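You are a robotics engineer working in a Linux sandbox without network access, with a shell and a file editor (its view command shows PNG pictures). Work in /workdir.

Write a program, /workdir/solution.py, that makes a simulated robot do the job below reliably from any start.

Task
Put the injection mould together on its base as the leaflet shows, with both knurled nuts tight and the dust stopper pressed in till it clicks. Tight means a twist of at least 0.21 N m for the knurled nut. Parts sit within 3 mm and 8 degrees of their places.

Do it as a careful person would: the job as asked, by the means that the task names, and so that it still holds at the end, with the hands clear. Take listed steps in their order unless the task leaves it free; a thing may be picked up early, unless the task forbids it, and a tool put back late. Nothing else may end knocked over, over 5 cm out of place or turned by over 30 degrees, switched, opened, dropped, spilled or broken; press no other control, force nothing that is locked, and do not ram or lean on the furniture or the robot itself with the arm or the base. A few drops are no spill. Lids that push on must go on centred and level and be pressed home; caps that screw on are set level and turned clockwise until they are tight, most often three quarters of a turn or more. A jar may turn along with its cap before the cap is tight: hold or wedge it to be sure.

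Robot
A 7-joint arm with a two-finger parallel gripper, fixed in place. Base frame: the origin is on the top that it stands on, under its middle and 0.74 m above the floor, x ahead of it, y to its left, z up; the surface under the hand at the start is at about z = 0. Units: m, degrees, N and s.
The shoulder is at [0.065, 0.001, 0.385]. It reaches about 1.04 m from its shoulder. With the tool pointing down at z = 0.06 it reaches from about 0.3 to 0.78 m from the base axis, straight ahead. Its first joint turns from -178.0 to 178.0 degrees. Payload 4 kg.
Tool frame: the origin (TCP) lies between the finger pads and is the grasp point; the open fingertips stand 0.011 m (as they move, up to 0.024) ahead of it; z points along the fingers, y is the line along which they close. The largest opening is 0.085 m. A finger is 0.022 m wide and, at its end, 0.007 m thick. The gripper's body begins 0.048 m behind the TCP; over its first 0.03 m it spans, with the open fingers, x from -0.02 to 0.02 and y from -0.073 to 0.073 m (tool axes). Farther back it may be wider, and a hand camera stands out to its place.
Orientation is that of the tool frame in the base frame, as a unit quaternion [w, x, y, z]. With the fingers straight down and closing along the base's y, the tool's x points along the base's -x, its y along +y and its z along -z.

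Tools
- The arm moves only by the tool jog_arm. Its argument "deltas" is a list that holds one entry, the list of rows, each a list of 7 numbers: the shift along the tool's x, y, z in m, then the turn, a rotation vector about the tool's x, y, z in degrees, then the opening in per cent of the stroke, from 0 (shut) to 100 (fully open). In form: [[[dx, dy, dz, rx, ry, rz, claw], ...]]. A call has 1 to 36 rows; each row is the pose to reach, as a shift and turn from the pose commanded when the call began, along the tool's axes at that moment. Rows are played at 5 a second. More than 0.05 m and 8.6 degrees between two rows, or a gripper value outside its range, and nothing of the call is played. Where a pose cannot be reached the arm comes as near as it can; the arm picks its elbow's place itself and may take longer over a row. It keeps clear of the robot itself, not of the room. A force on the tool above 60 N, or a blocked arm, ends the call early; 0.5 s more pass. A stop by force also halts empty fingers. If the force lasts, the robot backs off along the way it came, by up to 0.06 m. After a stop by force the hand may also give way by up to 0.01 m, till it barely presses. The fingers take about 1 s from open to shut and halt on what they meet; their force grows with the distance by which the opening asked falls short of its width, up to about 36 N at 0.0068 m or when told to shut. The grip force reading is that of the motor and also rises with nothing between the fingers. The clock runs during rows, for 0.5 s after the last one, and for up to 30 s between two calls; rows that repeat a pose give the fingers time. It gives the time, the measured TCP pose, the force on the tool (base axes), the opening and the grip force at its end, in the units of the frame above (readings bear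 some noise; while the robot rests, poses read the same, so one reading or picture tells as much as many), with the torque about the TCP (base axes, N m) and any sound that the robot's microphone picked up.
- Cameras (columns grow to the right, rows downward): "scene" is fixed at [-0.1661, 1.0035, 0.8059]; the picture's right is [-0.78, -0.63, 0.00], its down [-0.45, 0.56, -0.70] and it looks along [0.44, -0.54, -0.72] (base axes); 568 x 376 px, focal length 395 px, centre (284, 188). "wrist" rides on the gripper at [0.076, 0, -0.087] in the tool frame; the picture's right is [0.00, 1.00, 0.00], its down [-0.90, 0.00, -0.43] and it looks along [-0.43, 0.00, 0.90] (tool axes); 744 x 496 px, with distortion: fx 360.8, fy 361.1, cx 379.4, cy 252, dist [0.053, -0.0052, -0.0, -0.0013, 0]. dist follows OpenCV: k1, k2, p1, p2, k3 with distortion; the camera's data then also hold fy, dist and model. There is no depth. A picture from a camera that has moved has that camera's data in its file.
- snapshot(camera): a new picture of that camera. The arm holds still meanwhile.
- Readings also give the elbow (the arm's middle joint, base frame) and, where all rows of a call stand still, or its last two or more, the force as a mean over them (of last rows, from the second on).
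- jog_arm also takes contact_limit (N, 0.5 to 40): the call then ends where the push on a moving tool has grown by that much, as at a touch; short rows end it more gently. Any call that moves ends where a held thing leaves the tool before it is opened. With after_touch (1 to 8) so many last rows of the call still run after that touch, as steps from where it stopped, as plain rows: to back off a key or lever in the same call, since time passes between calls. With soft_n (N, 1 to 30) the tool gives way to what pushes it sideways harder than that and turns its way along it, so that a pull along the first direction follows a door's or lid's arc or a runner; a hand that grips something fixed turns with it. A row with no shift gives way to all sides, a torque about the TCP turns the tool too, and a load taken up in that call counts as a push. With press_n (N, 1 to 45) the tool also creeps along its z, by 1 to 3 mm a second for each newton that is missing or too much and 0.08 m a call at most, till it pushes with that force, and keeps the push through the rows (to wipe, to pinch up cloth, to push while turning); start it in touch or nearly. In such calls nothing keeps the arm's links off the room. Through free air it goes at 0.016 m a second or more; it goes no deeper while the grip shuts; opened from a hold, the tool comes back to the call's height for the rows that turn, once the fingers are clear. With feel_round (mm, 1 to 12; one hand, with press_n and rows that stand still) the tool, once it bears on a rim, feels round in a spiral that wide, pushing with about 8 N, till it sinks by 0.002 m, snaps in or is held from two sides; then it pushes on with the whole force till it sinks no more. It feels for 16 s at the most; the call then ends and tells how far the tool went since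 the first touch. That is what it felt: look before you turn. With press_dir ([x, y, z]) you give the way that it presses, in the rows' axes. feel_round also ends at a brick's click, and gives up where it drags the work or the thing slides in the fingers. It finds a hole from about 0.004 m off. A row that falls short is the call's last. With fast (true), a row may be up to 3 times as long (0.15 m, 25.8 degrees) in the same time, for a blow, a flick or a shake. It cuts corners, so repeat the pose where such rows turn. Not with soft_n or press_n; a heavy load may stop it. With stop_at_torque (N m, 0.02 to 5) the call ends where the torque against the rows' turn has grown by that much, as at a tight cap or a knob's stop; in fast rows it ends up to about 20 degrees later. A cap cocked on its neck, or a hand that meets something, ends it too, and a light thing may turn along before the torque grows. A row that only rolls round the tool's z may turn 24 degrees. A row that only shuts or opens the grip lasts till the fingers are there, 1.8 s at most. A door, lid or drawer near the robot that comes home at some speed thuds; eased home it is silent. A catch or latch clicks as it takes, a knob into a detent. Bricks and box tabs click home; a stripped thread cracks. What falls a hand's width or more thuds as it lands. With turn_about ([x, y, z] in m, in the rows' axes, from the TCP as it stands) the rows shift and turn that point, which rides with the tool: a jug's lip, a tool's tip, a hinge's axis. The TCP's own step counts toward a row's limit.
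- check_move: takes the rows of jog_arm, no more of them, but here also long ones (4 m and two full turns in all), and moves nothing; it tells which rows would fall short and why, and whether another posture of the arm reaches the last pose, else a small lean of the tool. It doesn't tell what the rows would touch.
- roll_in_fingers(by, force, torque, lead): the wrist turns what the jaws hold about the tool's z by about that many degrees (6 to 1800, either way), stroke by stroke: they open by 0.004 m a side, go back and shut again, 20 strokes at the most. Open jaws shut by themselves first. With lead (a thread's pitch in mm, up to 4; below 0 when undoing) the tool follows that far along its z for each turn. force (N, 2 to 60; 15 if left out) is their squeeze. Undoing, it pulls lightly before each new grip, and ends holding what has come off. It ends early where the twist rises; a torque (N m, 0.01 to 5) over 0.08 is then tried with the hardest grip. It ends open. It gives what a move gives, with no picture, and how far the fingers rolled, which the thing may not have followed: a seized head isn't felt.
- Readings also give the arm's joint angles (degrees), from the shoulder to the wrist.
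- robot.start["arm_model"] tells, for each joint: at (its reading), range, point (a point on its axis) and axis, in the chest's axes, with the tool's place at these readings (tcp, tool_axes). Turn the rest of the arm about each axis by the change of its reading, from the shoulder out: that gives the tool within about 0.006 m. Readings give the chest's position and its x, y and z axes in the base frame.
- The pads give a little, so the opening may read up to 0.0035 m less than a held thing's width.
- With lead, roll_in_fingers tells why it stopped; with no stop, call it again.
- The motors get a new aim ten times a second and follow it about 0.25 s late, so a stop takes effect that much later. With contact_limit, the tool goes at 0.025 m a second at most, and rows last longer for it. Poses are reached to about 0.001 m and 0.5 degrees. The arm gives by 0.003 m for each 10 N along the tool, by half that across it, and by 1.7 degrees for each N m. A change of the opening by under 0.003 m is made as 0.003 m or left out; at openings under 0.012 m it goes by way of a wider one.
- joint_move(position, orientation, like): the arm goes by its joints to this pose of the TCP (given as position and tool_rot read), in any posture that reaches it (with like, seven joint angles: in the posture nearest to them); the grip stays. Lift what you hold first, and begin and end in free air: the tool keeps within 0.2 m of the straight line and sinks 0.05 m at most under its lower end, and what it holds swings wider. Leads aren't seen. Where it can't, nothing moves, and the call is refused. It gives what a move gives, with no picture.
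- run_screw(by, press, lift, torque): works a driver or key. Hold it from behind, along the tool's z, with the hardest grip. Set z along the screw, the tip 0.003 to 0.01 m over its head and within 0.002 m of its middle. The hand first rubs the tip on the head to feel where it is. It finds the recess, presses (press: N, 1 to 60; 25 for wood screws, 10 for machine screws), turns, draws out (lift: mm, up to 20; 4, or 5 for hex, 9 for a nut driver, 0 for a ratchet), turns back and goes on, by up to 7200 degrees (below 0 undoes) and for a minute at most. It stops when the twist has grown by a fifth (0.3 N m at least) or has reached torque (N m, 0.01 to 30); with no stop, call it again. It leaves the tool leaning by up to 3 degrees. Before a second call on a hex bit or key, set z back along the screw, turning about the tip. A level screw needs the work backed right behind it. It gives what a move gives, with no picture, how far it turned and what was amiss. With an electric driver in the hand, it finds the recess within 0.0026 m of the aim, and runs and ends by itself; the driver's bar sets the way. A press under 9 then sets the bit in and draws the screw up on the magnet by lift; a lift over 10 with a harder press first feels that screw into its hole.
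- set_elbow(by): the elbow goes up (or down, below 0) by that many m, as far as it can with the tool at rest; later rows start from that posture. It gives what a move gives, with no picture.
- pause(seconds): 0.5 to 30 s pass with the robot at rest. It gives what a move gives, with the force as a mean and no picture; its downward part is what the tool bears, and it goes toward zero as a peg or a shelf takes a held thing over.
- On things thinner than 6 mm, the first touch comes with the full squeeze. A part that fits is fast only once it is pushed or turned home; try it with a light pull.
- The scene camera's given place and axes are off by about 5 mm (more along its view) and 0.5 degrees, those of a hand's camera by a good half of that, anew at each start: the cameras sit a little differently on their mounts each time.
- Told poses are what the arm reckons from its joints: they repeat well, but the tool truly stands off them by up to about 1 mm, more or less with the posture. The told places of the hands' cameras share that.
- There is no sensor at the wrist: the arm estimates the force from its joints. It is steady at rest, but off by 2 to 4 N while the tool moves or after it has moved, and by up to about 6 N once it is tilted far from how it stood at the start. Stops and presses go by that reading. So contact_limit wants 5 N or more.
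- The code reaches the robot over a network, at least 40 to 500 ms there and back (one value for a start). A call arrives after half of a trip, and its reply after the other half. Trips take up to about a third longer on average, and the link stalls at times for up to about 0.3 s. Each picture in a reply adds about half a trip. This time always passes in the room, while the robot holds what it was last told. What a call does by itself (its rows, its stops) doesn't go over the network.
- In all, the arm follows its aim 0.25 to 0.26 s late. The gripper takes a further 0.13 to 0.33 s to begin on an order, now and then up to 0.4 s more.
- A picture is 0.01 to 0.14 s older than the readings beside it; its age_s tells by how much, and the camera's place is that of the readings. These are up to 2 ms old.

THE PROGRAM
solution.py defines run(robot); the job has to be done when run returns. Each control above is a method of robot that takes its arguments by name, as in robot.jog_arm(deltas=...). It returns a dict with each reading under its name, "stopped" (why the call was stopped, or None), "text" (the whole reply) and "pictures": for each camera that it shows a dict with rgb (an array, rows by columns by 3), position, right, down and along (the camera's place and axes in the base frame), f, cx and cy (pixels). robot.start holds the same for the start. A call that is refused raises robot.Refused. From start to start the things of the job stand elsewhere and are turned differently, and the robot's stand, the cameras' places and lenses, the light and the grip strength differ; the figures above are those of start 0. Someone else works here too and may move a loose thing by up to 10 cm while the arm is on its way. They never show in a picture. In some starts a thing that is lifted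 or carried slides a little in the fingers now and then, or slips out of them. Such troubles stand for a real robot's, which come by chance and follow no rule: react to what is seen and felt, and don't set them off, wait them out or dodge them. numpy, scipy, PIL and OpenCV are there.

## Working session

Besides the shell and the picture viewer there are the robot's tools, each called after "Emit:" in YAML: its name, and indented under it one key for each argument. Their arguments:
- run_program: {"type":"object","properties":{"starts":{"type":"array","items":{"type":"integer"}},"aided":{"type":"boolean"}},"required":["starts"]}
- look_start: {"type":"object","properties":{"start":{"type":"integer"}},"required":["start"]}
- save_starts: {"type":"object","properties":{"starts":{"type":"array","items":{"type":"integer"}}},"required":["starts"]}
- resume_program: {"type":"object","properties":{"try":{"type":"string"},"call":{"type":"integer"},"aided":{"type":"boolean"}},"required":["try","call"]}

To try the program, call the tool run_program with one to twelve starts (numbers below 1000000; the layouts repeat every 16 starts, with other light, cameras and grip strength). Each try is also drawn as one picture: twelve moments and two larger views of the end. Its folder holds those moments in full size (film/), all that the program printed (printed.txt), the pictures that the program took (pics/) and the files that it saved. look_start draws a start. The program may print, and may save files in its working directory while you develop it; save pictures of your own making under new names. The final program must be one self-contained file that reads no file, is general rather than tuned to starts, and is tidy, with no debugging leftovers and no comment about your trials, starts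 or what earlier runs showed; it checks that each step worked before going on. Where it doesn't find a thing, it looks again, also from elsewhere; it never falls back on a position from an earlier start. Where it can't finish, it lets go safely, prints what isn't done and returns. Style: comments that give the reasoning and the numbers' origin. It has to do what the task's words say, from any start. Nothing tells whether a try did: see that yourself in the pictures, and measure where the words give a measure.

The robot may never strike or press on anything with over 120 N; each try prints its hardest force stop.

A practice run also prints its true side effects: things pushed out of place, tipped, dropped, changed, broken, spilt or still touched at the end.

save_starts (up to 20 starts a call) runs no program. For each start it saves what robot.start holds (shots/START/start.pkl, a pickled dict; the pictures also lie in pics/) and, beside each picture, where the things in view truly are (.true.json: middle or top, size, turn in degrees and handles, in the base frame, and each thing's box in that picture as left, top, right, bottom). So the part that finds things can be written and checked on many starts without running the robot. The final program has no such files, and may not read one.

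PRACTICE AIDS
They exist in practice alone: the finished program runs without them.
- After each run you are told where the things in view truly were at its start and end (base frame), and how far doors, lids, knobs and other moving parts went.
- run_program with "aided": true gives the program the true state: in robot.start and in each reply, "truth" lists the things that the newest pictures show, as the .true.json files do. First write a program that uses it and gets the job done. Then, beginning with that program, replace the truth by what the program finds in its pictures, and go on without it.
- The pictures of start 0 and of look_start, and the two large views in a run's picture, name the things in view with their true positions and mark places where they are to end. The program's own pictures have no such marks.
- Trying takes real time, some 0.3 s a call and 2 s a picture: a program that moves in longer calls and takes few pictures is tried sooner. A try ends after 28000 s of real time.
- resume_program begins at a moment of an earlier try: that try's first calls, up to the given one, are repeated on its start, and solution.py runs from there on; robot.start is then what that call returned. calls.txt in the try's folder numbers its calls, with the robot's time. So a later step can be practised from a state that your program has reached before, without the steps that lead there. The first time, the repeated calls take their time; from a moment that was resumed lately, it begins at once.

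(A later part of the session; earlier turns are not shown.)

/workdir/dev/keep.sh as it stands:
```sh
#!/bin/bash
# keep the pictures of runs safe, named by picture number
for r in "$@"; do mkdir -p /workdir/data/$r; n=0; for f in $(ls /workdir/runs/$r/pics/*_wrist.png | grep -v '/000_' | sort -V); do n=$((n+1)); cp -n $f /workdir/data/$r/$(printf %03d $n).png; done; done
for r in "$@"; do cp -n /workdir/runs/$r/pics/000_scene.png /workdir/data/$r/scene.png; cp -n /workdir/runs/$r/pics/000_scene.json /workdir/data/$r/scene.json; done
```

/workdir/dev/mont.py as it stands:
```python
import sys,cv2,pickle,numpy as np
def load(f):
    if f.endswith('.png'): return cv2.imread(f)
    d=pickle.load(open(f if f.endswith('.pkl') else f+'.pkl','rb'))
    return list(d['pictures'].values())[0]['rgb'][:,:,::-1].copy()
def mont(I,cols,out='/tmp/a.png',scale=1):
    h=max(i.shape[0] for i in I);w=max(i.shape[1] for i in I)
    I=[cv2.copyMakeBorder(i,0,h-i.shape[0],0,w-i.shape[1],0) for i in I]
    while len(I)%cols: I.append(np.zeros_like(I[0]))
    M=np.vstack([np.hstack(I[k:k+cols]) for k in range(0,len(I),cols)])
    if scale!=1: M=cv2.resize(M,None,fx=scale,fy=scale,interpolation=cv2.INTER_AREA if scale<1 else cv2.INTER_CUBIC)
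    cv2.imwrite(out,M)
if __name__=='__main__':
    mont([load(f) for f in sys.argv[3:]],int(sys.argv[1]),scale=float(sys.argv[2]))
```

```bash
cd /workdir && grep -v '^      \.' runs/037_start82/log.txt | grep -n -A40 '===== insert' | tail -70 | cut -c1-170; echo; grep -v '^      \.' runs/037_start86/log.txt | grep  'thing' | cut -c1-170;  grep -v '^      \.' runs/037_start86/log.txt | grep -A20 '===== insert' | cut -c1-250
```

```text
293:===== insert (-20, 0, 82)
294- plan insert    312.0   16.9   9.8 yaw  118 tilt   0 m 0.81 (array([252.25,   3.79, 345.83,   0.04,   0.  , -13.47, -65.88]), 35, 47)
295-   refit nut       317.3   95.4   7.9 yaw    0 tilt   0 m 0.76 moved [-0.41 -0.14  0.  ]
296-   refit insert    311.8   17.2   9.8 yaw  118 tilt   0 m 0.23 moved [-0.23  0.27 -0.01]
297-   gone insert    311.8   17.2   9.8 yaw  118 tilt   0 m 0.23
298-   refit insert    245.4  -24.1   9.9 yaw  136 tilt   0 m 0.76 moved [-0.78  0.31 -0.  ]
299-   refit stopper   373.6   33.2   9.6 yaw -180 tilt 179 m 0.75 moved [-0.35 -0.26 -0.02]
300- plan insert    245.4  -24.1   9.9 yaw  136 tilt   0 m 0.76 (array([292.28, -21.78, 323.17,   4.  , -20.54,  13.14,  -1.75]), 35, 47)
301-   refit nut       317.6   96.4   7.9 yaw    0 tilt   0 m 0.79 moved [0.29 1.01 0.01]
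302-   refit insert    245.6  -23.5   9.9 yaw  136 tilt   0 m 0.70 moved [ 0.27  0.63 -0.02]
303-   refit stopper   373.9   33.9   9.6 yaw -180 tilt 179 m 0.70 moved [0.26 0.7  0.02]
304- plan insert    245.6  -23.5   9.9 yaw  136 tilt   0 m 0.70 (array([292.2 , -21.72, 323.14,   4.  , -20.97,  13.13,  -1.56]), 35, 47)
305-   refit insert    244.8  -23.0   9.8 yaw  135 tilt   0 m 0.67 moved [-0.89  0.49 -0.05]
306-   last look 1.0 0 0.67
307-   grasp 34.7 tilt 23
308-   held poor 0.65
309-   held 0.65 [11.26 -0.16 35.57] moved [ 0.25 -0.16  0.09] [-0.04 -0.68  0.12]
310-   held poor 0.61
311-   held 0.67 [10.55  0.34 36.85] moved [-0.7   0.5   1.28] [ 0.   -1.91  0.03]
312-   mould 0.6 [ 0.15 -0.3   0.07] [ 0.08 -0.01 -0.08]
313-   held poor 0.64
314-   held 0.64 [10.66  0.06 36.85] moved [ 0.1  -0.28 -0.  ] [ 0.   -0.11 -0.07]
315-   mould 0.6 [ 0.07 -0.32  0.05] [-0.06 -0.01  0.04]
316-   down [ 0.35 -0.   18.27] False
317-   felt [-2.95 -0.06  7.38] 
318-   felt [-1.03 -1.44 -2.61] 
319-   held 0.7 [ 9.08  0.01 36.76] moved [-1.58 -0.05 -0.09] [ 0.01 -0.18 -0.05]
320-   mould 0.6 [ 0.02  0.12 -0.  ] [ 0.08  0.01 -0.04]
321-   seated 0.78 0.71 [ 0.36 -0.16 -0.36]
322:===== insert (20, 0, 82)
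323- plan insert    312.0   17.9   9.9 yaw  118 tilt   0 m 0.78 (array([252.68,   4.03, 345.86,   0.02,   0.  , -13.3 , -66.21]), 35, 47)
324-   refit nut       317.5   95.9   7.9 yaw    0 tilt   0 m 0.78 moved [-0.11 -0.48 -0.  ]
325-   refit stopper   373.9   33.6   9.6 yaw -180 tilt 179 m 0.77 moved [ 0.03 -0.33  0.01]
326-   refit insert    312.0   17.5   9.8 yaw  118 tilt   0 m 0.22 moved [-0.05 -0.34 -0.  ]
327-   gone insert    312.0   17.5   9.8 yaw  118 tilt   0 m 0.22
328-!! trouble the insert is not where it seemed to be [311.6  18.5 105.7] 918.4
329-   search insert [312.  18.  10.] pictures to 103 []
330-   refit rack      339.5 -137.3  12.1 yaw -128 tilt   0 m 0.75 moved [-0.05  0.4   0.01]
331-   refit nut       317.7   95.7   7.9 yaw    0 tilt   0 m 0.72 moved [ 0.22 -0.28  0.  ]
332-   refit stopper   374.0   33.5   9.6 yaw  180 tilt 180 m 0.75 moved [ 0.07 -0.08 -0.07]
333-   refit rack      339.2 -136.8  12.0 yaw -128 tilt   0 m 0.75 moved [-0.35  0.55 -0.02]
334-   refit nut       317.7   95.6   7.9 yaw    0 tilt   0 m 0.69 moved [ 0.03 -0.01  0.  ]
335-   refit bush      479.0 -177.0  16.8 yaw    0 tilt   0 m 0.53 moved [-0.63  0.44 -0.01]
336-   refit stopper   374.0   33.6   9.5 yaw  180 tilt 180 m 0.68 moved [ 0.03  0.08 -0.02]
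337-   refit nut       411.3  210.3   7.9 yaw   -0 tilt   0 m 0.78 moved [ 0.87  0.43 -0.  ]
338-   refit nut       317.8   95.6   7.9 yaw    0 tilt   0 m 0.79 moved [ 0.08 -0.05 -0.  ]
339-   refit stopper   374.3   33.5   9.5 yaw  180 tilt 180 m 0.67 moved [ 0.23 -0.1  -0.01]
340-   searched ['insert    312.2   17.5   9.8 yaw  118 tilt   0 m 0.74']
341- plan insert    312.2   17.5   9.8 yaw  118 tilt   0 m 0.74 (array([252.71,   4.02, 345.78,  -0.03,   0.  , -13.32, -66.31]), 35, 47)
342-   refit nut       317.5   95.8   7.9 yaw    0 tilt   0 m 0.77 moved [-0.34  0.19  0.  ]
343-   refit stopper   373.9   33.4   9.6 yaw  180 tilt 179 m 0.75 moved [-0.4  -0.03  0.08]
344-   refit insert    311.9   17.4   9.8 yaw  118 tilt   0 m 0.24 moved [-0.29 -0.14  0.01]
345-   gone insert    311.9   17.4   9.8 yaw  118 tilt   0 m 0.24
346-!! trouble the insert is not where it seemed to be [311.4  17.4 106.6] 944.8
347-   search insert [312.  17.  10.] pictures to 107 []
348-   refit rack      339.4 -137.4  12.0 yaw -128 tilt   0 m 0.77 moved [ 0.2  -0.59 -0.02]
349-   refit nut       317.6   95.5   7.9 yaw    0 tilt   0 m 0.71 moved [ 0.17 -0.33  0.01]
350-   refit stopper   373.8   33.2   9.6 yaw  180 tilt 180 m 0.75 moved [-0.04 -0.2  -0.04]
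351-   refit rack      339.5 -137.0  12.0 yaw -128 tilt   0 m 0.74 moved [ 0.07  0.37 -0.01]
352-   refit nut       317.7   95.6   7.9 yaw    0 tilt   0 m 0.65 moved [0.08 0.18 0.  ]
353-   refit bush      479.4 -177.3  16.8 yaw    0 tilt   0 m 0.49 moved [ 0.42 -0.32  0.  ]
354-   refit stopper   374.2   33.5   9.5 yaw  180 tilt 180 m 0.69 moved [ 0.33  0.3  -0.02]
355-   refit nut       411.3  210.6   7.9 yaw   -0 tilt   0 m 0.77 moved [ 0.08  0.34 -0.01]
356-   refit nut       318.0   95.6   7.9 yaw    0 tilt   0 m 0.80 moved [ 0.28 -0.   -0.  ]
357-   refit stopper   374.4   33.6   9.6 yaw -180 tilt 179 m 0.67 moved [0.27 0.05 0.07]
358-   searched ['insert    312.2   17.5   9.9 yaw  118 tilt   0 m 0.72']
359- plan insert    312.2   17.5   9.9 yaw  118 tilt   0 m 0.72 (array([252.74,   3.97, 345.89,   0.  ,   0.  , -13.3 , -65.78]), 35, 47)
360-   refit nut       317.4   95.8   7.9 yaw    0 tilt   0 m 0.77 moved [-0.58  0.15  0.01]
361-   refit stopper   373.8   33.4   9.6 yaw  180 tilt 179 m 0.73 moved [-0.66 -0.19 -0.02]
362-   refit insert    311.9   17.3   9.9 yaw  118 tilt   0 m 0.23 moved [-0.37 -0.16 -0.  ]

  thing stand       0.5   43.0 450.0 yaw    0 tilt   0 m 0.00
  thing rack      550.1  -10.8  11.9 yaw  -42 tilt   0 m 0.76
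  thing cavity    332.2  148.3   8.7 yaw  153 tilt   0 m 0.83
  thing ejector   303.7  370.6   5.8 yaw   23 tilt   0 m 0.83
  thing leaflet   611.7  232.0 130.4 yaw  -45 tilt  59 m 0.00
  thing prop      682.7  302.9   2.8 yaw  -45 tilt   0 m 0.00
  thing insert    521.6  -98.4   9.6 yaw   89 tilt   0 m 0.72
  thing insert    317.0 -197.5   9.7 yaw   31 tilt   0 m 0.70
  thing spring    363.3 -141.1  14.5 yaw    0 tilt   0 m 0.75
  thing spring    342.6 -253.9  14.5 yaw   -0 tilt   0 m 0.73
  thing spacer    173.2  -80.3  25.8 yaw  164 tilt   0 m 0.75
  thing ring      599.1   50.8   6.2 yaw   -0 tilt   0 m 0.84
  thing retainer  378.1  273.6   4.8 yaw  127 tilt   0 m 0.75
  thing core      197.5  119.4   9.7 yaw  129 tilt   0 m 0.77
  thing spacer    204.3  286.1  25.8 yaw   32 tilt   0 m 0.71
  thing stopper   648.3 -201.8   9.6 yaw   -0 tilt   0 m 0.69
  thing nut       723.5 -190.2   8.0 yaw    0 tilt   0 m 0.73
  thing nut       654.5 -334.0   7.9 yaw    0 tilt   0 m 0.72
  thing pin       468.5   62.9  48.2 yaw  -42 tilt   0 m 0.59
  thing pin       498.3   36.0  48.3 yaw  -42 tilt   0 m 0.57
  thing pin       557.4  -17.7  48.7 yaw  -42 tilt   0 m 0.56
  thing pin       527.8    9.2  48.3 yaw  -42 tilt   0 m 0.52
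  thing bush      467.7 -209.9  16.8 yaw    0 tilt   0 m 0.56
  thing base      361.4  -30.2  60.3 yaw  135 tilt   0 m 0.60
===== insert (-20, 0, 82)
 plan insert    316.8 -197.1   9.6 yaw   31 tilt   0 m 0.69 (array([323.54, -37.43, 345.64,  -0.07,   0.  ,   0.93,  68.64]), 35, 47)
   refit insert    316.6 -196.3   9.6 yaw   31 tilt   0 m 0.36 moved [-0.21  0.74 -0.02]
 plan insert   -393.0  746.0   9.9 yaw   -7 tilt   0 m 0.72 (array([705.93, 132.86, 256.73,  -4.  ,  47.38,  41.33, 103.42]), 20.6, 32.6)
   untangle [108.3, 73.1, -70.8, 48.3, 105.9, 82.0, 95.6] None [675.02 136.06 306.38  -4.    54.43  38.7   91.51]
!! trouble the arm did not get there [-315.5  677.9   89.3] 768.0
 plan insert   -393.0  746.0   9.9 yaw   -7 tilt   0 m 0.72 (array([705.93, 132.86, 256.73,  -4.  ,  47.38,  41.33, 103.42]), 20.6, 32.6)
   untangle [108.3, 85.3, -78.0, 56.0, 118.2, 82.3, 81.0] None [675.02 136.06 306.38  -4.    54.43  38.7   91.51]
!! trouble the arm did not get there [-315.8  676.7   90.4] 795.4
 plan insert   -393.0  746.0   9.9 yaw   -7 tilt   0 m 0.72 (array([705.93, 132.86, 256.73,  -4.  ,  47.38,  41.33, 103.42]), 20.6, 32.6)
   untangle [108.3, 84.5, -76.1, 56.6, 117.1, 81.6, 80.3] None [675.02 136.06 306.38  -4.    54.43  38.7   91.51]
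!! trouble the arm did not get there [-315.5  677.8   90.4] 822.6
 plan insert   -393.0  746.0   9.9 yaw   -7 tilt   0 m 0.72 (array([705.93, 132.86, 256.73,  -4.  ,  47.38,  41.33, 103.42]), 20.6, 32.6)
   untangle [108.2, 84.9, -76.9, 56.7, 117.7, 81.7, 80.6] None [675.02 136.06 306.38  -4.    54.43  38.7   91.51]
!! trouble the arm did not get there [-315.7  677.3   88.6] 851.6
 plan insert   -393.0  746.0   9.9 yaw   -7 tilt   0 m 0.72 (array([705.93, 132.86, 256.73,  -4.  ,  47.38,  41.33, 103.42]), 20.6, 32.6)
   untangle [108.1, 85.9, -79.1, 56.6, 119.9, 83.0, 81.2] None [675.02 136.06 306.38  -4.    54.43  38.7   91.51]
!! trouble the arm did not get there [-314.5  677.1   89.9] 880.3
 plan insert   -393.0  746.0   9.9 yaw   -7 tilt   0 m 0.72 (array([705.93, 132.86, 256.73,  -4.  ,  47.38,  41.33, 103.42]), 20.6, 32.6)
   untangle [108.3, 85.3, -77.3, 56.3, 118.1, 81.7, 80.7] None [675.02 136.06 306.38  -4.    54.43  38.7   91.51]
!! trouble the arm did not get there [-315.6  677.5   90.2] 908.6
```

```bash
cd /workdir && cat dev/v.py; grep -n -B3 'gone insert' runs/037_start82/log.txt | grep -c . ; awk '/picture/{p=$3} /gone insert/{print p}' runs/037_start82/log.txt | head -3; awk '/picture/{p=$3} /refit insert    316.6/{print p}' runs/037_start86/log.txt
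```

```text
exec(open('/workdir/dev/eng.py').read())
# v.py run cols size items...   item: vN (overlay crop), VN (overlay whole), pN (plain picture)
run=sys.argv[1]; cols=int(sys.argv[2]); size=int(sys.argv[3]); d=f'/workdir/runs/{run}'
def pic(n,err=None):
    data,tool,w,e,tb=pickle.load(open(f'{d}/p{n:03d}.pkl','rb')); M=Mount(); M.error=e if err is None else err; M.table=tb
    if not os.path.exists(f'/workdir/data/{run}'): os.system(f'/workdir/dev/keep.sh {run}')
    data['rgb']=cv2.imread(f'/workdir/data/{run}/{n:03d}.png')[:,:,::-1]
    return Picture(data,M,tool,w)
def item(a):
    n=int(a[1:])
    if a[0]=='p': im=draw(pic(n),[],s=1)
    else:
        k,T,O,e=pickle.load(open(f'{d}/v{n:03d}.pkl','rb')); p=pic(k,e)
        T=[Thing(a_,b,Shape(c,m)) for a_,b,c,m in T]; O=[Thing(*o) for o in O]
        im=draw(p,T,O,s=3,box=size) if a[0]=='v' else draw(p,T+[o for o in O if o.kind!='stand'],s=2)
    k=size/max(im.shape[:2]); im=cv2.resize(im,None,fx=k,fy=k,interpolation=cv2.INTER_AREA); cv2.putText(im,a,(3,14),0,.5,(0,0,255),1); return im
if __name__=='__main__' and sys.argv[4:]: mont([item(a) for a in sys.argv[4:]],cols)
54
92
100
104
94
```

```bash
cd /workdir && python dev/v.py 037_start82 1 744 p100 && cp /tmp/a.png /tmp/a1.png && python dev/v.py 037_start86 2 744 p94 p93 && cp /tmp/a.png /tmp/a2.png && python - <<'E'
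import cv2,numpy as np
a=cv2.imread('/tmp/a1.png');b=cv2.imread('/tmp/a2.png');s=cv2.resize(cv2.imread('/workdir/data/037_start86/scene.png'),(a.shape[1],a.shape[0]))
t=np.hstack([a,s]); b=cv2.resize(b,(t.shape[1],t.shape[0]))
cv2.imwrite('/tmp/a.png',np.vstack([t,b]))
E
grep -n 'insert' runs/037_start86/log.txt | head -60 | cut -c1-140
```

```text
44:  thing insert    521.6  -98.4   9.6 yaw   89 tilt   0 m 0.72
45:  thing insert    317.0 -197.5   9.7 yaw   31 tilt   0 m 0.70
266:   refit insert    521.5  -96.4   9.6 yaw   89 tilt   0 m 0.71 moved [-0.1   2.07 -0.01]
330:   refit insert    521.3  -95.4   9.6 yaw   89 tilt   0 m 0.76 moved [-0.19  0.92 -0.01]
394:   refit insert    521.4  -95.8   9.6 yaw   89 tilt   0 m 0.77 moved [ 0.1  -0.37 -0.01]
460:   refit insert    521.7  -95.6   9.6 yaw   89 tilt   0 m 0.39 moved [ 0.26  0.17 -0.02]
596:   refit insert    317.1 -195.5   9.7 yaw   31 tilt   0 m 0.75 moved [ 0.11  1.98 -0.02]
658:   refit insert    318.1 -195.9   9.6 yaw   32 tilt   0 m 0.64 moved [ 0.96 -0.32 -0.03]
718:   refit insert    317.3 -196.8   9.6 yaw   31 tilt   0 m 0.71 moved [-0.81 -0.91  0.  ]
746:   refit insert    317.6 -196.5   9.6 yaw   31 tilt   0 m 0.72 moved [ 0.3   0.33 -0.  ]
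756:   refit insert    316.8 -196.8   9.6 yaw   30 tilt   0 m 0.70 moved [-0.77 -0.36  0.  ]
791:   refit insert    316.8 -197.1   9.6 yaw   31 tilt   0 m 0.69 moved [-0.01 -0.26 -0.  ]
858:===== insert (-20, 0, 82)
860: plan insert    316.8 -197.1   9.6 yaw   31 tilt   0 m 0.69 (array([323.54, -37.43, 345.64,  -0.07,   0.  ,   0.93,  68.64]), 35, 47)
864:   refit insert    316.6 -196.3   9.6 yaw   31 tilt   0 m 0.36 moved [-0.21  0.74 -0.02]
866: plan insert   -393.0  746.0   9.9 yaw   -7 tilt   0 m 0.72 (array([705.93, 132.86, 256.73,  -4.  ,  47.38,  41.33, 103.42]), 20.6, 32.6
890: plan insert   -393.0  746.0   9.9 yaw   -7 tilt   0 m 0.72 (array([705.93, 132.86, 256.73,  -4.  ,  47.38,  41.33, 103.42]), 20.6, 32.6
911: plan insert   -393.0  746.0   9.9 yaw   -7 tilt   0 m 0.72 (array([705.93, 132.86, 256.73,  -4.  ,  47.38,  41.33, 103.42]), 20.6, 32.6
932: plan insert   -393.0  746.0   9.9 yaw   -7 tilt   0 m 0.72 (array([705.93, 132.86, 256.73,  -4.  ,  47.38,  41.33, 103.42]), 20.6, 32.6
953: plan insert   -393.0  746.0   9.9 yaw   -7 tilt   0 m 0.72 (array([705.93, 132.86, 256.73,  -4.  ,  47.38,  41.33, 103.42]), 20.6, 32.6
974: plan insert   -393.0  746.0   9.9 yaw   -7 tilt   0 m 0.72 (array([705.93, 132.86, 256.73,  -4.  ,  47.38,  41.33, 103.42]), 20.6, 32.6
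995: plan insert   -393.0  746.0   9.9 yaw   -7 tilt   0 m 0.72 (array([705.93, 132.86, 256.73,  -4.  ,  47.38,  41.33, 103.42]), 20.6, 32.6
1016: plan insert   -393.0  746.0   9.9 yaw   -7 tilt   0 m 0.72 (array([705.93, 132.86, 256.73,  -4.  ,  47.38,  41.33, 103.42]), 20.6, 32.
1037: plan insert   -393.0  746.0   9.9 yaw   -7 tilt   0 m 0.72 (array([705.93, 132.86, 256.73,  -4.  ,  47.38,  41.33, 103.42]), 20.6, 32.
1058: plan insert   -393.0  746.0   9.9 yaw   -7 tilt   0 m 0.72 (array([705.93, 132.86, 256.73,  -4.  ,  47.38,  41.33, 103.42]), 20.6, 32.
1079: plan insert   -393.0  746.0   9.9 yaw   -7 tilt   0 m 0.72 (array([705.93, 132.86, 256.73,  -4.  ,  47.38,  41.33, 103.42]), 20.6, 32.
1100: plan insert   -393.0  746.0   9.9 yaw   -7 tilt   0 m 0.72 (array([705.93, 132.86, 256.73,  -4.  ,  47.38,  41.33, 103.42]), 20.6, 32.
1121: plan insert   -393.0  746.0   9.9 yaw   -7 tilt   0 m 0.72 (array([705.93, 132.86, 256.73,  -4.  ,  47.38,  41.33, 103.42]), 20.6, 32.
```

View /tmp/a.png

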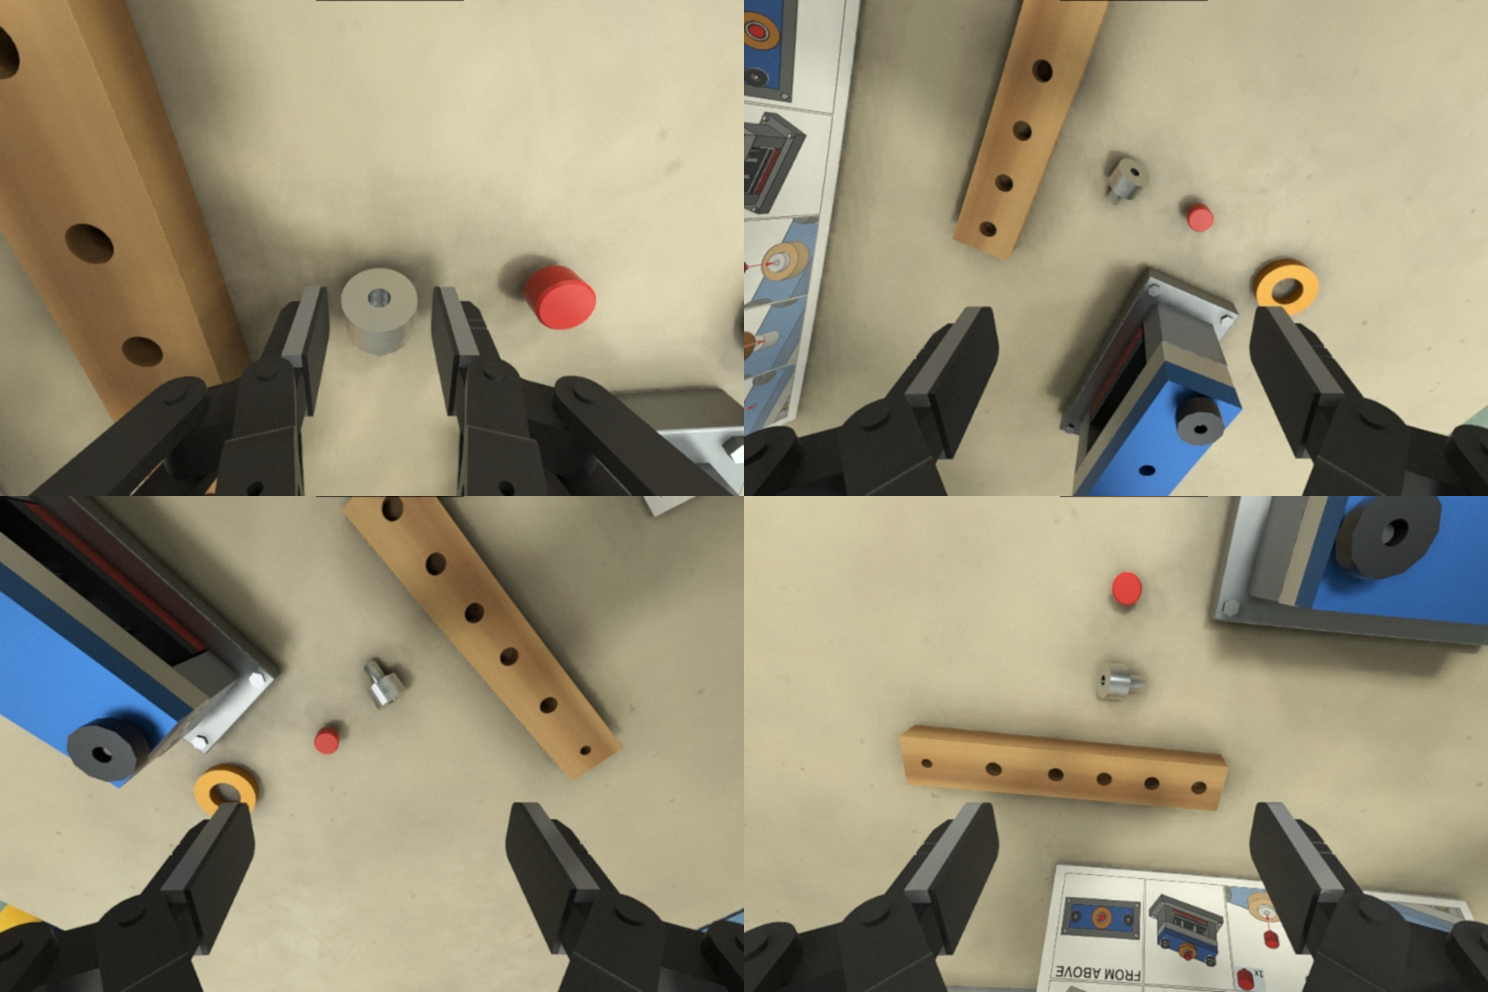

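```bash
cd /workdir; cat runs/036_start85/printed.txt | uniq -c; ls runs/036_start85/pics | tail -4; ls data/036_start85 | tail -4; python - <<'E'
import cv2,glob,numpy as np,sys
sys.path.insert(0,'/workdir/dev')
from mont import mont
fs=sorted(glob.glob('/workdir/data/036_start85/[0-9]*.png'))
print(len(fs))
mont([cv2.imread(f) for f in fs[-4:]],2)
E
```

```text
     10 Trying again: the bush is no longer there.
      1 Stopped: the bush could not be put in. Not done: bush, ring, stopper.
781_wrist.json
781_wrist.png
784_wrist.json
784_wrist.png
176.png
177.png
scene.json
scene.png
177
```

View /tmp/a.png

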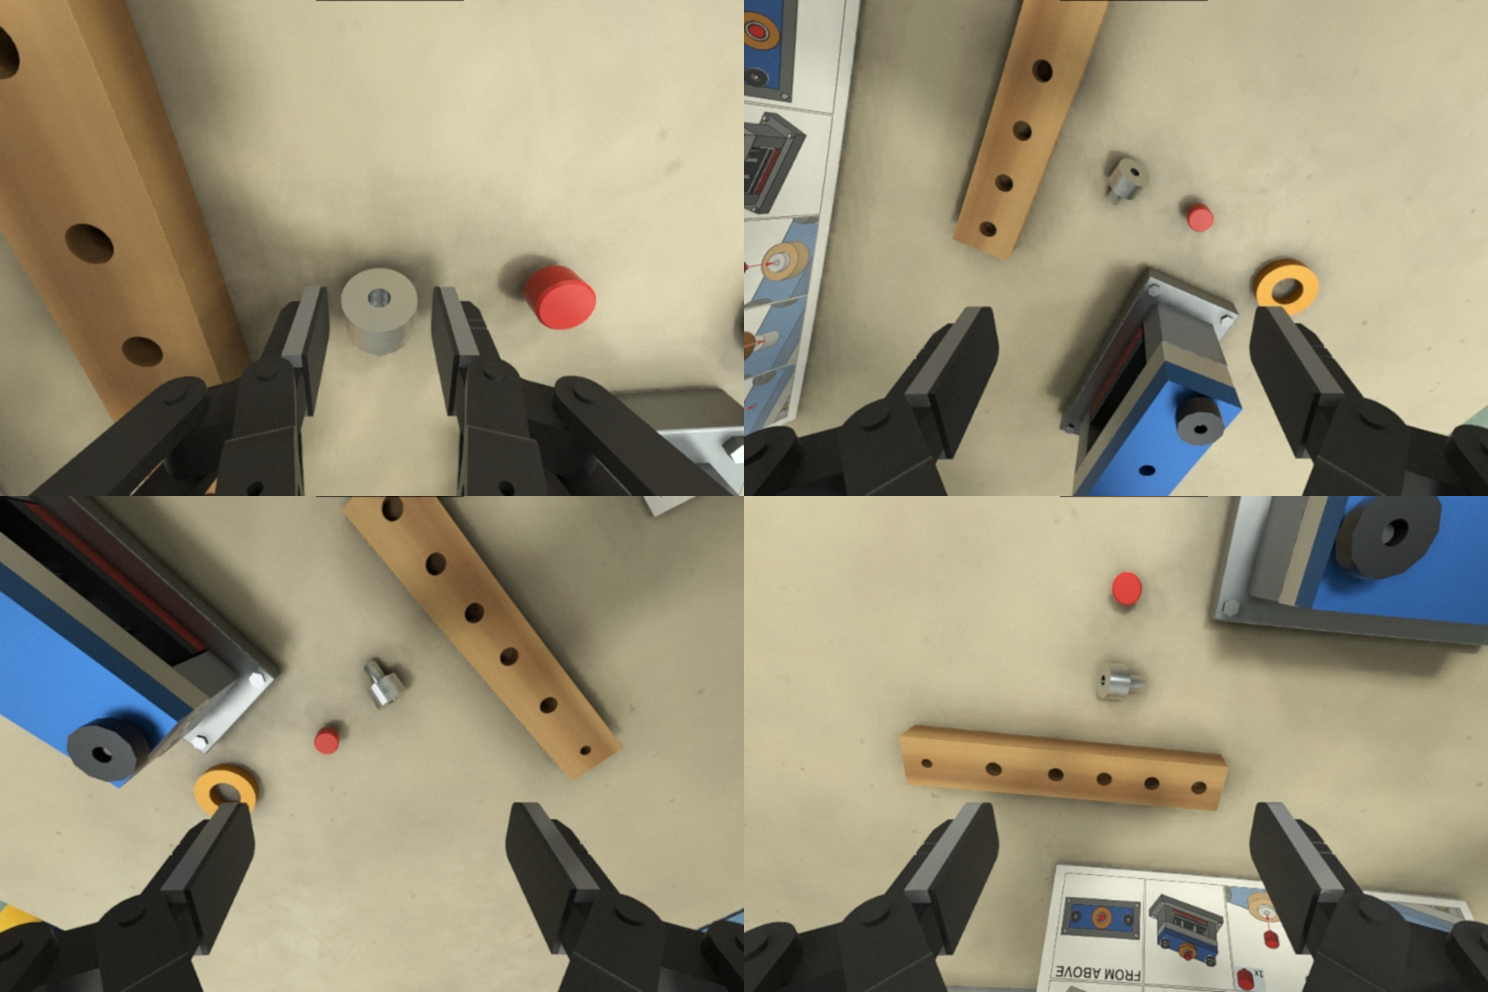

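```bash
cd /workdir && cat src/h_plan.py src/g_arm.py
```

```text
# ---------------------------------------------------------------------------------------------
# Planning grips.
# ---------------------------------------------------------------------------------------------
# For each kind, best first: the height of the pinch on the part, how far the fingertips reach
# past it, the yaw of the tool on the part, and the width there. The tips stay 2 mm or more above
# the table or a shoulder, and the palm above the posts and pins.
PINCHES = {
    "spacer": [(46, 6, 0, 56), (46, 6, 90, 26), (26, 6, 0, 56), (26, 6, 90, 26)],
    "insert": [(16, 3, 0, 35), (16, 3, 90, 20.6), (7, 3, 0, 40), (7, 3, 90, 26)],
    "ejector": [(6, 3.5, 0, 56)], "retainer": [(5, 2.3, 0, 56)],
    "core": [(10, 7, 0, 56)], "cavity": [(9, 6, 0, 56)],
    "pin": [(46, 5, 0, 6), (54, 5, 0, 6), (30, 4, 0, 6), (16, 4, 0, 6), (67, 5, 0, 6)],  # by its top it swivels
    "spring": [(24, 6, 0, 16), (14, 4, 0, 16)], "nut": [(8, 5, 0, 29.4)],
    "bush": [(26, 5, 0, 26), (30, 3, 0, 26), (22, 3, 0, 26)], "ring": [(6, 3.5, 0, 52)],
    "stopper": [(13, 3.5, 0, 19.8), (16, 3, 0, 19.8), (10, 3, 0, 19.8)],
}
STEEPEST = 53   # at a larger lean of the tool the wrist comes down on the table
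HOVER = 70      # the camera's axis crosses the tool's about so far ahead of the TCP


@dataclasses.dataclass
class Plan:
    tool: np.ndarray    # the tool's pose in the part's frame
    width: float
    pick: np.ndarray    # the part's pose, turned within its symmetry to suit the grip
    opening: float
    cost: float


def hand_at(pose, opening):
    return Thing("hand", pose, hand_shape(round(opening), True))


def upright_over(spot, height, opening):
    """The tool pose with the fingertips so high over a spot, and the camera away from the robot.
    It leans only as far as the arm's reach asks."""
    x, y, _ = spot - SHOULDER
    tips = shift(*spot + height * UP) @ turn(z=np.degrees(np.arctan2(y, x)))
    poses = [tips @ turn(y=lean) @ shift(z=fingertip(opening)) @ DOWN for lean in sorted(range(-15, 16), key=abs)]
    return next(filter(reachable, poses), poses[0])


def alike(kind, pose):
    """The poses in which the part would look and fit the same."""
    step = 180
    if kind in ROUND:
        across = np.cross(UP, pose[:3, 2])
        if norm(across) < 0.15:
            step = 15
        else:  # its y is laid level, for the fingers to close along
            across /= norm(across)
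            pose = frame(pose[:3, 3], np.c_[np.cross(across, pose[:3, 2]), across, pose[:3, 2]])
    poses = [pose @ turn(z=yaw) for yaw in range(0, 360, step)]
    if kind in EITHER_WAY_UP and pose[2, 2] < 0.5:
        poses += [other @ shift(z=SHAPES[kind].high[2]) @ turn(y=180) for other in poses]
    return poses


def grips(kind, *leans):
    """The ways to hold a part while it leans by these angles: (cost, tool pose in its frame, width)."""
    # Leaning pads come down on the table with a corner, so a lying part is taken near that corner.
    asides = np.linspace(-8.5, 8.5, 9) if max(leans) > 15 else (0, 2.5, -2.5, 6.5, -6.5)
    found = []
    for (rank, (height, depth, yaw, width)), tilt, shallower, aside in itertools.product(
            enumerate(PINCHES[kind]), np.arange(-180, 180, 7.5), (0, 2), asides):
        tool_leans = [abs(abs(tilt) - lean) for lean in leans]
        if max(tool_leans) <= STEEPEST:
            tool = (shift(z=height) @ turn(z=yaw) @ turn(y=tilt) @ DOWN
                    @ shift(aside, 0, depth - shallower - fingertip(width)))
            cost = sum(tool_leans) / 16 + 1.5 * rank + shallower * (1 if depth > 3 else 2) + abs(aside) / 3
            found.append((cost, tool, width))
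    if kind == "pin" and min(leans) > 80:  # one that lies along a wall can still be shifted by its ends
        for yaw, aside, depth in itertools.product((90, -90), asides, (5, 4, 3, 2)):
            tool = shift(z=38) @ turn(y=-leans[0]) @ turn(z=yaw) @ DOWN @ shift(aside, 0, depth - fingertip(76))
            found.append((9 - depth + abs(aside) / 3, tool, 76))
    return sorted(found, key=lambda grip: grip[0])


def stands(poses, tool, width, steepest, short=0.0):
    """Those of the part's poses in which the hand comes from above and stays clear of the table,
    each with the hand's pose.

    short: so far above its place the part may be let go, if the hand cannot follow further.
    """
    poses = np.reshape(poses, (-1, 4, 4))
    hands = shift(z=short) @ poses @ tool
    fine = (abs(hands[:, 2, 1]) < 0.75) & (-hands[:, 2, 2] > np.cos(np.radians(steepest + 0.5)))
    fine[fine] = (hand_shape(round(width), True).points @ hands[fine, 2, :3].T + hands[fine, 2, 3] > 1.2).all(0)
    return list(zip(poses[fine], hands[fine]))


def best_stand(stands, width, things, spares=(12, 6)):
    """Of these stands, that in which the hand best gets in and out: (cost, pose, opening)."""
    twists = [abs(stance(hand)[TWIST]) + abs(stance(hand)[ROLL]) / 2 for _, hand in stands]
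    best = None
    for twist, (pose, hand) in sorted(zip(twists, stands), key=lambda choice: choice[0]):
        cost = max(twist - 60, 0) / 25 + twist / 200
        if best and best[0] <= cost:
            break
        if not all(map(reachable, (hand, hand @ shift(z=-HOVER), shift(z=120) @ hand))):
            continue
        for spare in spares:
            if best and best[0] <= cost + (spares[0] - spare) / 4:
                break
            room = 8.0
            for back in (0, 8, 16, 30, 50, HOVER):
                room = gap(hand_at(hand @ shift(z=-back), width + spare), things, room)
                if room > 1.5 and back:
                    room = gap(hand_at(shift(z=back) @ hand, width), things, room)
                if room <= 1.5:
                    break
            total = cost + (spares[0] - spare) / 4 + (8 - room)
            if room > 1.5 and not (best and best[0] <= total):
                best = (total, pose, width + spare)
    return best


def plan_move(part, goals, things, steepest=STEEPEST, skew=0):
    """The best grip that takes the part from where it is to one of the goals, or None.

    skew: the fingers come so many degrees askew, and turn the part as they shut.
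    """
    others = [thing for thing in things if thing is not part]
    picks, puts = alike(part.kind, part.pose), [pose for goal in goals for pose in alike(part.kind, goal)]
    if skew:
        picks = [about(part.middle, turn(z=side * skew)) @ pose for pose in picks for side in (1, -1)]
    model, best, first = Thing(part.kind, np.eye(4)), None, np.inf
    leans = [min(angle(pose[:3, 2], UP) for pose in poses) for poses in (picks, puts)]
    for cost, tool, width in grips(part.kind, *leans):
        if best and cost > min(best.cost, first + 3):
            break
        here, there = stands(picks, tool, width, STEEPEST), stands(puts, tool, width, steepest, 2.5)
        if not (here and there and gap(hand_at(tool, width + 1.5), [model], 1.0) > 0.1):
            continue
        # Askew, the part is wider between the pads.
        between = apply(inv(here[0][1]) @ part.pose, part.shape.points)
        askew = 2 * np.abs(between[np.abs(between[:, 0]) < 13, 1]).max(initial=width / 2) - width
        pick = best_stand(here, width, others, (askew + 9,) if skew else (12, 6))
        put = pick and best_stand(there, width, others)
        if put and not (best and best.cost <= cost + pick[0] + put[0]):
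            best, first = Plan(tool, width, *pick[1:], cost + pick[0] + put[0]), min(first, cost)
    return best


def steepest_for(kind):
    """A nut is turned while it is held, so the tool must stand nearly upright on it."""
    return 15 if kind == "nut" else STEEPEST


def plan_seating(part, seat, things):
    return plan_move(part, [seat.pose], things, steepest_for(part.kind))


def strain(pose):
    """How far a pose is from an easy one: upright, untwisted, the wrist bent and not too near."""
    distance, _, _, _, _, bend, twist = stance(pose)
    return angle(pose[:3, 2], -UP) + abs(twist) / 10 + max(300 - distance, 0) + 2 * max(25 - abs(bend), 0)


def fingers_behind(part, axes, aside, things):
    """The tool pose with the shut fingertips just behind a part, to push it along the x of the
    axes, and how far they are from it; None if the hand cannot get there."""
    points = apply(inv(axes), apply(part.pose, part.shape.points))
    rear = points[abs(points[:, 1] - aside) < 11, 0].min(initial=0)
    height = max(part.lowest + 3, part.middle[2] - 8)
    tools = [axes @ shift(rear, aside) @ turn(y=lean) @ turn(z=twist) @ DOWN
             for lean in range(-50, 51, 5) for twist in (0, 180, 90, -90)]
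    for tool in sorted((shift(z=height - hand_at(tool, 0).lowest) @ tool for tool in tools), key=strain):
        for behind in range(-12, 50, 3):
            pose = shift(*-behind * axes[:3, 0]) @ tool
            if (space := gap(hand_at(pose, 0), [part])) > 5:
                way_in = [pose @ shift(z=-back) for back in (0, 20, 45, HOVER)]
                if all(reachable(step) and gap(hand_at(step, 0), things) > 3 for step in way_in):
                    return pose, space
                break
    return None


def plan_nudge(part, seat, things, is_table):
    """For a part that cannot be gripped where it lies: the tool poses between which the shut
    fingertips push it to a better place. A plate that is pushed near one end also turns."""
    others = [thing for thing in things if thing is not part]
    fixed = [thing for thing in others if thing.kind not in PINCHES or thing.lowest > 2]
    flat, choices = part.kind in PLATES, []
    lengthwise = yaw_of(alike(part.kind, part.pose)[0] @ turn(z=90)) - 90
    for yaw, end, length in itertools.product(range(0, 360, 30), (0, 1, -1), (45, 80) if flat else (30, 55, 100)):
        axes = shift(*part.middle) @ turn(z=lengthwise + yaw)
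        if flat and end and abs(wrap(yaw - 90, 180)) > 30:
            continue
        effect = shift(0.7 * length) @ turn(z=-0.45 * end * length) if flat and end else shift(length)
        moved = Thing(part.kind, axes @ effect @ inv(axes) @ part.pose)
        if gap(moved, fixed) > min(gap(part, fixed), 5) - (1 if flat else 5):  # a small part may graze
            # With the tool upright, the arm works from 300 to 715 mm from the shoulder.
            beyond = max(abs(norm((moved.middle - SHOULDER)[:2]) - 507) - 207, 0)
            ahead = apply(axes, (length + part.shape.radius, 0, -part.middle[2]))
            cost = (beyond / 3 + length / 20 - gap(moved, others) + 15 * (not is_table(ahead))
                    + (abs(wrap(yaw, 90)) / 6 if flat else 8 * abs(end)))
            choices.append((cost, axes, end * (part.shape.high[0] - 18 if flat else 7), length, moved))
    pushes = []
    for cost, axes, aside, length, moved in sorted(choices, key=lambda choice: choice[0]):
        if len(pushes) < 6 and (found := fingers_behind(part, axes, aside, others)):
            start, end = found[0], shift(*(length + found[1]) * axes[:3, 0]) @ found[0]
            way = [pose @ shift(z=-back) for pose in straight(start, end, 10) for back in (0, 20, 45, HOVER)]
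            if reachable(end) and all(gap(hand_at(pose, 0), fixed) > 3 for pose in way):
                overlap = max(-gap(hand_at(end, 0), others), 0)
                pushes.append((cost + 20 * (not plan_seating(moved, seat, others)) + overlap, start, end))
    return min(pushes, key=lambda push: push[0])[1:] if pushes else None


# ---------------------------------------------------------------------------------------------
# The arm. Its sizes are those of robot.start["arm_model"].
# ---------------------------------------------------------------------------------------------
SHOULDER = np.array([60.0, 0.0, 385.0])
UPPER_ARM, FOREARM = 421.0, 315.0
HAND_LENGTH = 309.5     # from the wrist joint to the TCP
STROKE = 85.0
DOWN = turn(x=180)      # fingers down, camera toward +x
ROW_MM, ROW_DEGREES = 44.0, 7.5  # a little under what jog_arm takes
ROLL, BEND, TWIST = 4, 5, 6      # places in a stance


def forearm(distance, bearing, height):
    """The frame at the wrist whose z points back along the forearm, with the elbow up."""
    rise = height - SHOULDER[2]
    stretch = np.hypot(distance, rise)
    corner = np.arccos(np.clip((FOREARM ** 2 + stretch ** 2 - UPPER_ARM ** 2) / (2 * FOREARM * stretch), -1, 1))
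    return (shift(*SHOULDER) @ turn(z=bearing) @ shift(distance, 0, rise)
            @ turn(y=np.degrees(corner - np.arctan2(rise, distance)) - 90))


def stance(pose):
    """A tool pose in terms that suit the arm: the wrist's distance, bearing and height, a small
    sideways lean that is left to the elbow, and the angles of the wrist's three joints."""
    wrist = apply(pose, (0, 0, -HAND_LENGTH))
    x, y, _ = wrist - SHOULDER
    place = np.hypot(x, y), np.degrees(np.arctan2(y, x)), wrist[2]
    local = inv(forearm(*place)) @ pose @ DOWN
    side = np.clip(np.degrees(np.arctan2(-local[1, 2], abs(local[2, 2]))), -4, 4)
    local = turn(x=-side) @ local
    roll = wrap(np.degrees(np.arctan2(local[1, 2].round(6), local[0, 2])), 180) if abs(side) == 4 else 0.0
    local = turn(z=-roll) @ local
    bend = np.degrees(np.arctan2(local[0, 2], local[2, 2]))
    return np.array([*place, side, roll, bend, yaw_of(turn(y=-bend) @ local)])


def pose_of(stance):
    *place, side, roll, bend, twist = stance
    wrist = turn(x=side) @ turn(z=roll) @ turn(y=bend) @ turn(z=twist)
    return forearm(*place) @ wrist @ DOWN @ shift(z=HAND_LENGTH)


def leaning(distance, bearing, height, lean):
    """The tool pose with the wrist so far out and the TCP so high, leaning away from the robot."""
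    pose = shift(*SHOULDER) @ turn(z=bearing) @ shift(distance) @ turn(y=-lean) @ DOWN @ shift(z=HAND_LENGTH)
    return shift(z=height - pose[2, 3]) @ pose


def reachable(pose):
    """The elbow's range lets the wrist be 243 to 735 mm from the shoulder, here and on its way up;
    the wrist bends by 117 and twists by 175 degrees either way. All are kept with a margin."""
    distance, bearing, height, _, _, bend, twist = stance(pose)
    rise = height - SHOULDER[2]
    return (np.hypot(distance, np.clip(rise, 0, 100)) > 252 and np.hypot(distance, rise) < 728
            and abs(bearing) < 150 and abs(bend) < 112 and abs(twist) < 160)


def straight(start, end, step=ROW_MM):
    """Poses along the straight way from start (left out) to end."""
    spin = turn_of(inv(start) @ end)
    way = end[:3, 3] - start[:3, 3]
    count = int(max(norm(way) / step, norm(spin) / ROW_DEGREES)) + 1
    return [shift(*way * k / count) @ start @ turn(*spin * k / count) for k in range(1, count + 1)]


def sweep(start, end):
    """Poses from one stance (left out) to another: the way that the joints would take."""
    count = 1
    while True:
        poses = [pose_of(start + (end - start) * k / count) for k in range(count + 1)]
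        steps = [inv(a) @ b for a, b in zip(poses, poses[1:])]
        excess = max(max(norm(s[:3, 3]) / ROW_MM, norm(turn_of(s)) / ROW_DEGREES) for s in steps)
        if excess <= 1:
            return poses[1:]
        count = int(count * excess) + 1


class Arm:
    """Rows count from the pose last commanded, the aim, which no reply tells. The joints move in
    small steps, so the measured pose lies round the aim at random; a Kalman filter tracks it."""
    SCATTER = np.diag(np.square([0.35, 0.35, 0.5, 0.2, 0.2, 0.2]))  # mm and degrees, as measured

    def __init__(self, robot):
        self.robot, self.mount, self.opening = robot, Mount(), STROKE
        self.restart(robot.start)

    def read(self, reply):
        w, x, y, z = reply["tool_rot"]
        self.pose = frame(1000 * np.array(reply["position"]), Rotation.from_quat([x, y, z, w]).as_matrix())
        self.reply, self.width = reply, 1000 * reply["width"]
        log_reply(self)  # DEV

    def restart(self, reply):
        """After a call that chose its own end, only the measured pose tells where the aim is."""
        self.read(reply)
        self.aim, self.doubt = self.pose, 9 * self.SCATTER

    def track(self, aim, free):
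        """Carries the doubt over to a new aim; in free air, the measured pose corrects it."""
        back = inv(aim) @ self.aim
        carry = np.kron(np.eye(2), back[:3, :3])
        carry[:3, 3:] = np.radians(np.cross(back[:3, 3], back[:3, :3].T).T)
        self.aim, self.doubt = aim, carry @ self.doubt @ carry.T + self.SCATTER / 100
        if free:
            miss = inv(aim) @ self.pose
            gain = self.doubt @ np.linalg.inv(self.doubt + self.SCATTER)
            change = gain @ np.r_[miss[:3, 3], turn_of(miss)]
            self.aim, self.doubt = aim @ shift(*change[:3]) @ turn(*change[3:]), self.doubt - gain @ self.doubt
            log('      . miss', miss[:3, 3], turn_of(miss), 'change', change)  # DEV

    def stance_near(self, pose):
        """The wrist can reach a pose in two ways, half a turn apart; this is the one it is nearer to."""
        joints, one = np.array(self.reply["joint angles"][4:]), stance(pose)
        other = one * (1, 1, 1, 1, 1, -1, 1) + (0, 0, 0, 0, np.copysign(180, joints[0]), 0, 180)
        near = min(one, other, key=lambda way: abs(way[ROLL] - joints[0]) + 3 * abs(way[BEND] - joints[1]))
        wound = joints[0] + joints[2] - near[ROLL]
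        near[TWIST] = wound + wrap(near[TWIST] - wound)
        return near

    def rows(self, poses):
        steps = [inv(self.aim) @ pose for pose in poses]
        return [[[*map(float, step[:3, 3] / 1000), *map(float, turn_of(step)), 100 * self.opening / STROKE]
                 for step in steps]]

    def play(self, poses, **options):
        """Goes through the poses; false if it was stopped or fell short."""
        for first in range(0, len(poses), 22):  # 22 rows turn by less than half a turn
            part = poses[first:first + 22]
            self.read(self.robot.jog_arm(deltas=self.rows(part + part[-1:]), **options))
            miss = inv(self.pose) @ part[-1]
            if self.reply["stopped"] or norm(miss[:3, 3]) > 6 or norm(turn_of(miss)) > 2:
                self.restart(self.reply)
                return False
            self.track(part[-1], free=not options)
        return True

    def go(self, pose, step=ROW_MM, **options):
        return self.play(straight(self.aim, pose, step), **options)

    def press(self, force, poses=None, **options):
        """Presses straight down, however the tool leans."""
        down = (self.aim[:3, :3].T @ -UP).tolist()
        rows = self.rows(poses or [self.aim] * 10)
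        self.restart(self.robot.jog_arm(deltas=rows, press_n=force, press_dir=down, **options))

    def roll(self, by, torque):
        """Turns a nut clockwise, following a pitch of 1 mm; tells why it stopped, if it did."""
        self.restart(self.robot.roll_in_fingers(by=by, force=30, torque=torque, lead=1.0))
        self.opening = self.width
        return self.reply["stopped"] or ""

    def set_fingers(self, opening):
        self.opening = float(np.clip(opening, 0, STROKE))
        self.read(self.robot.jog_arm(deltas=self.rows([self.aim] * 3)))

    def raise_elbow(self):
        """The arm lets its elbow sink sideways over time, which eats up the wrist's range."""
        wrist = self.pose[:3, 3] - HAND_LENGTH * self.pose[:3, 2] - SHOULDER
        elbow = 1000 * np.array(self.reply["elbow"]) - SHOULDER
        if angle(np.cross(wrist, elbow), np.cross(wrist, UP)) > 20:
            self.restart(self.robot.set_elbow(by=0.3))

    @property
    def tangled(self):
        """The shoulder and the wrist can each take a pose in a second way, with the joints before
        and after their hinge swung half round. Those joints are then close to their ends."""
        joints = self.reply["joint angles"]
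        return abs(joints[0] - stance(self.pose)[1]) > 90 or abs(joints[4]) > 120

    def untangle(self):
        """With both hinges nearly straight, those joints turn back while the tool stays on the spot."""
        x, y, z, w = Rotation.from_matrix(self.aim[:3, :3]).as_quat().tolist()
        place, joints = (self.aim[:3, 3] / 1000).tolist(), [float(stance(self.aim)[1]), 8, 0, 122, 0, 15, 0]
        with contextlib.suppress(self.robot.Refused):
            self.restart(self.robot.joint_move(position=place, orientation=[w, x, y, z], like=joints))

    def look(self):
        data = self.robot.snapshot(camera="wrist")["pictures"]["wrist"]
        keep_picture(self, data)  # DEV
        return Picture(data, self.mount, self.pose, self.width)
```

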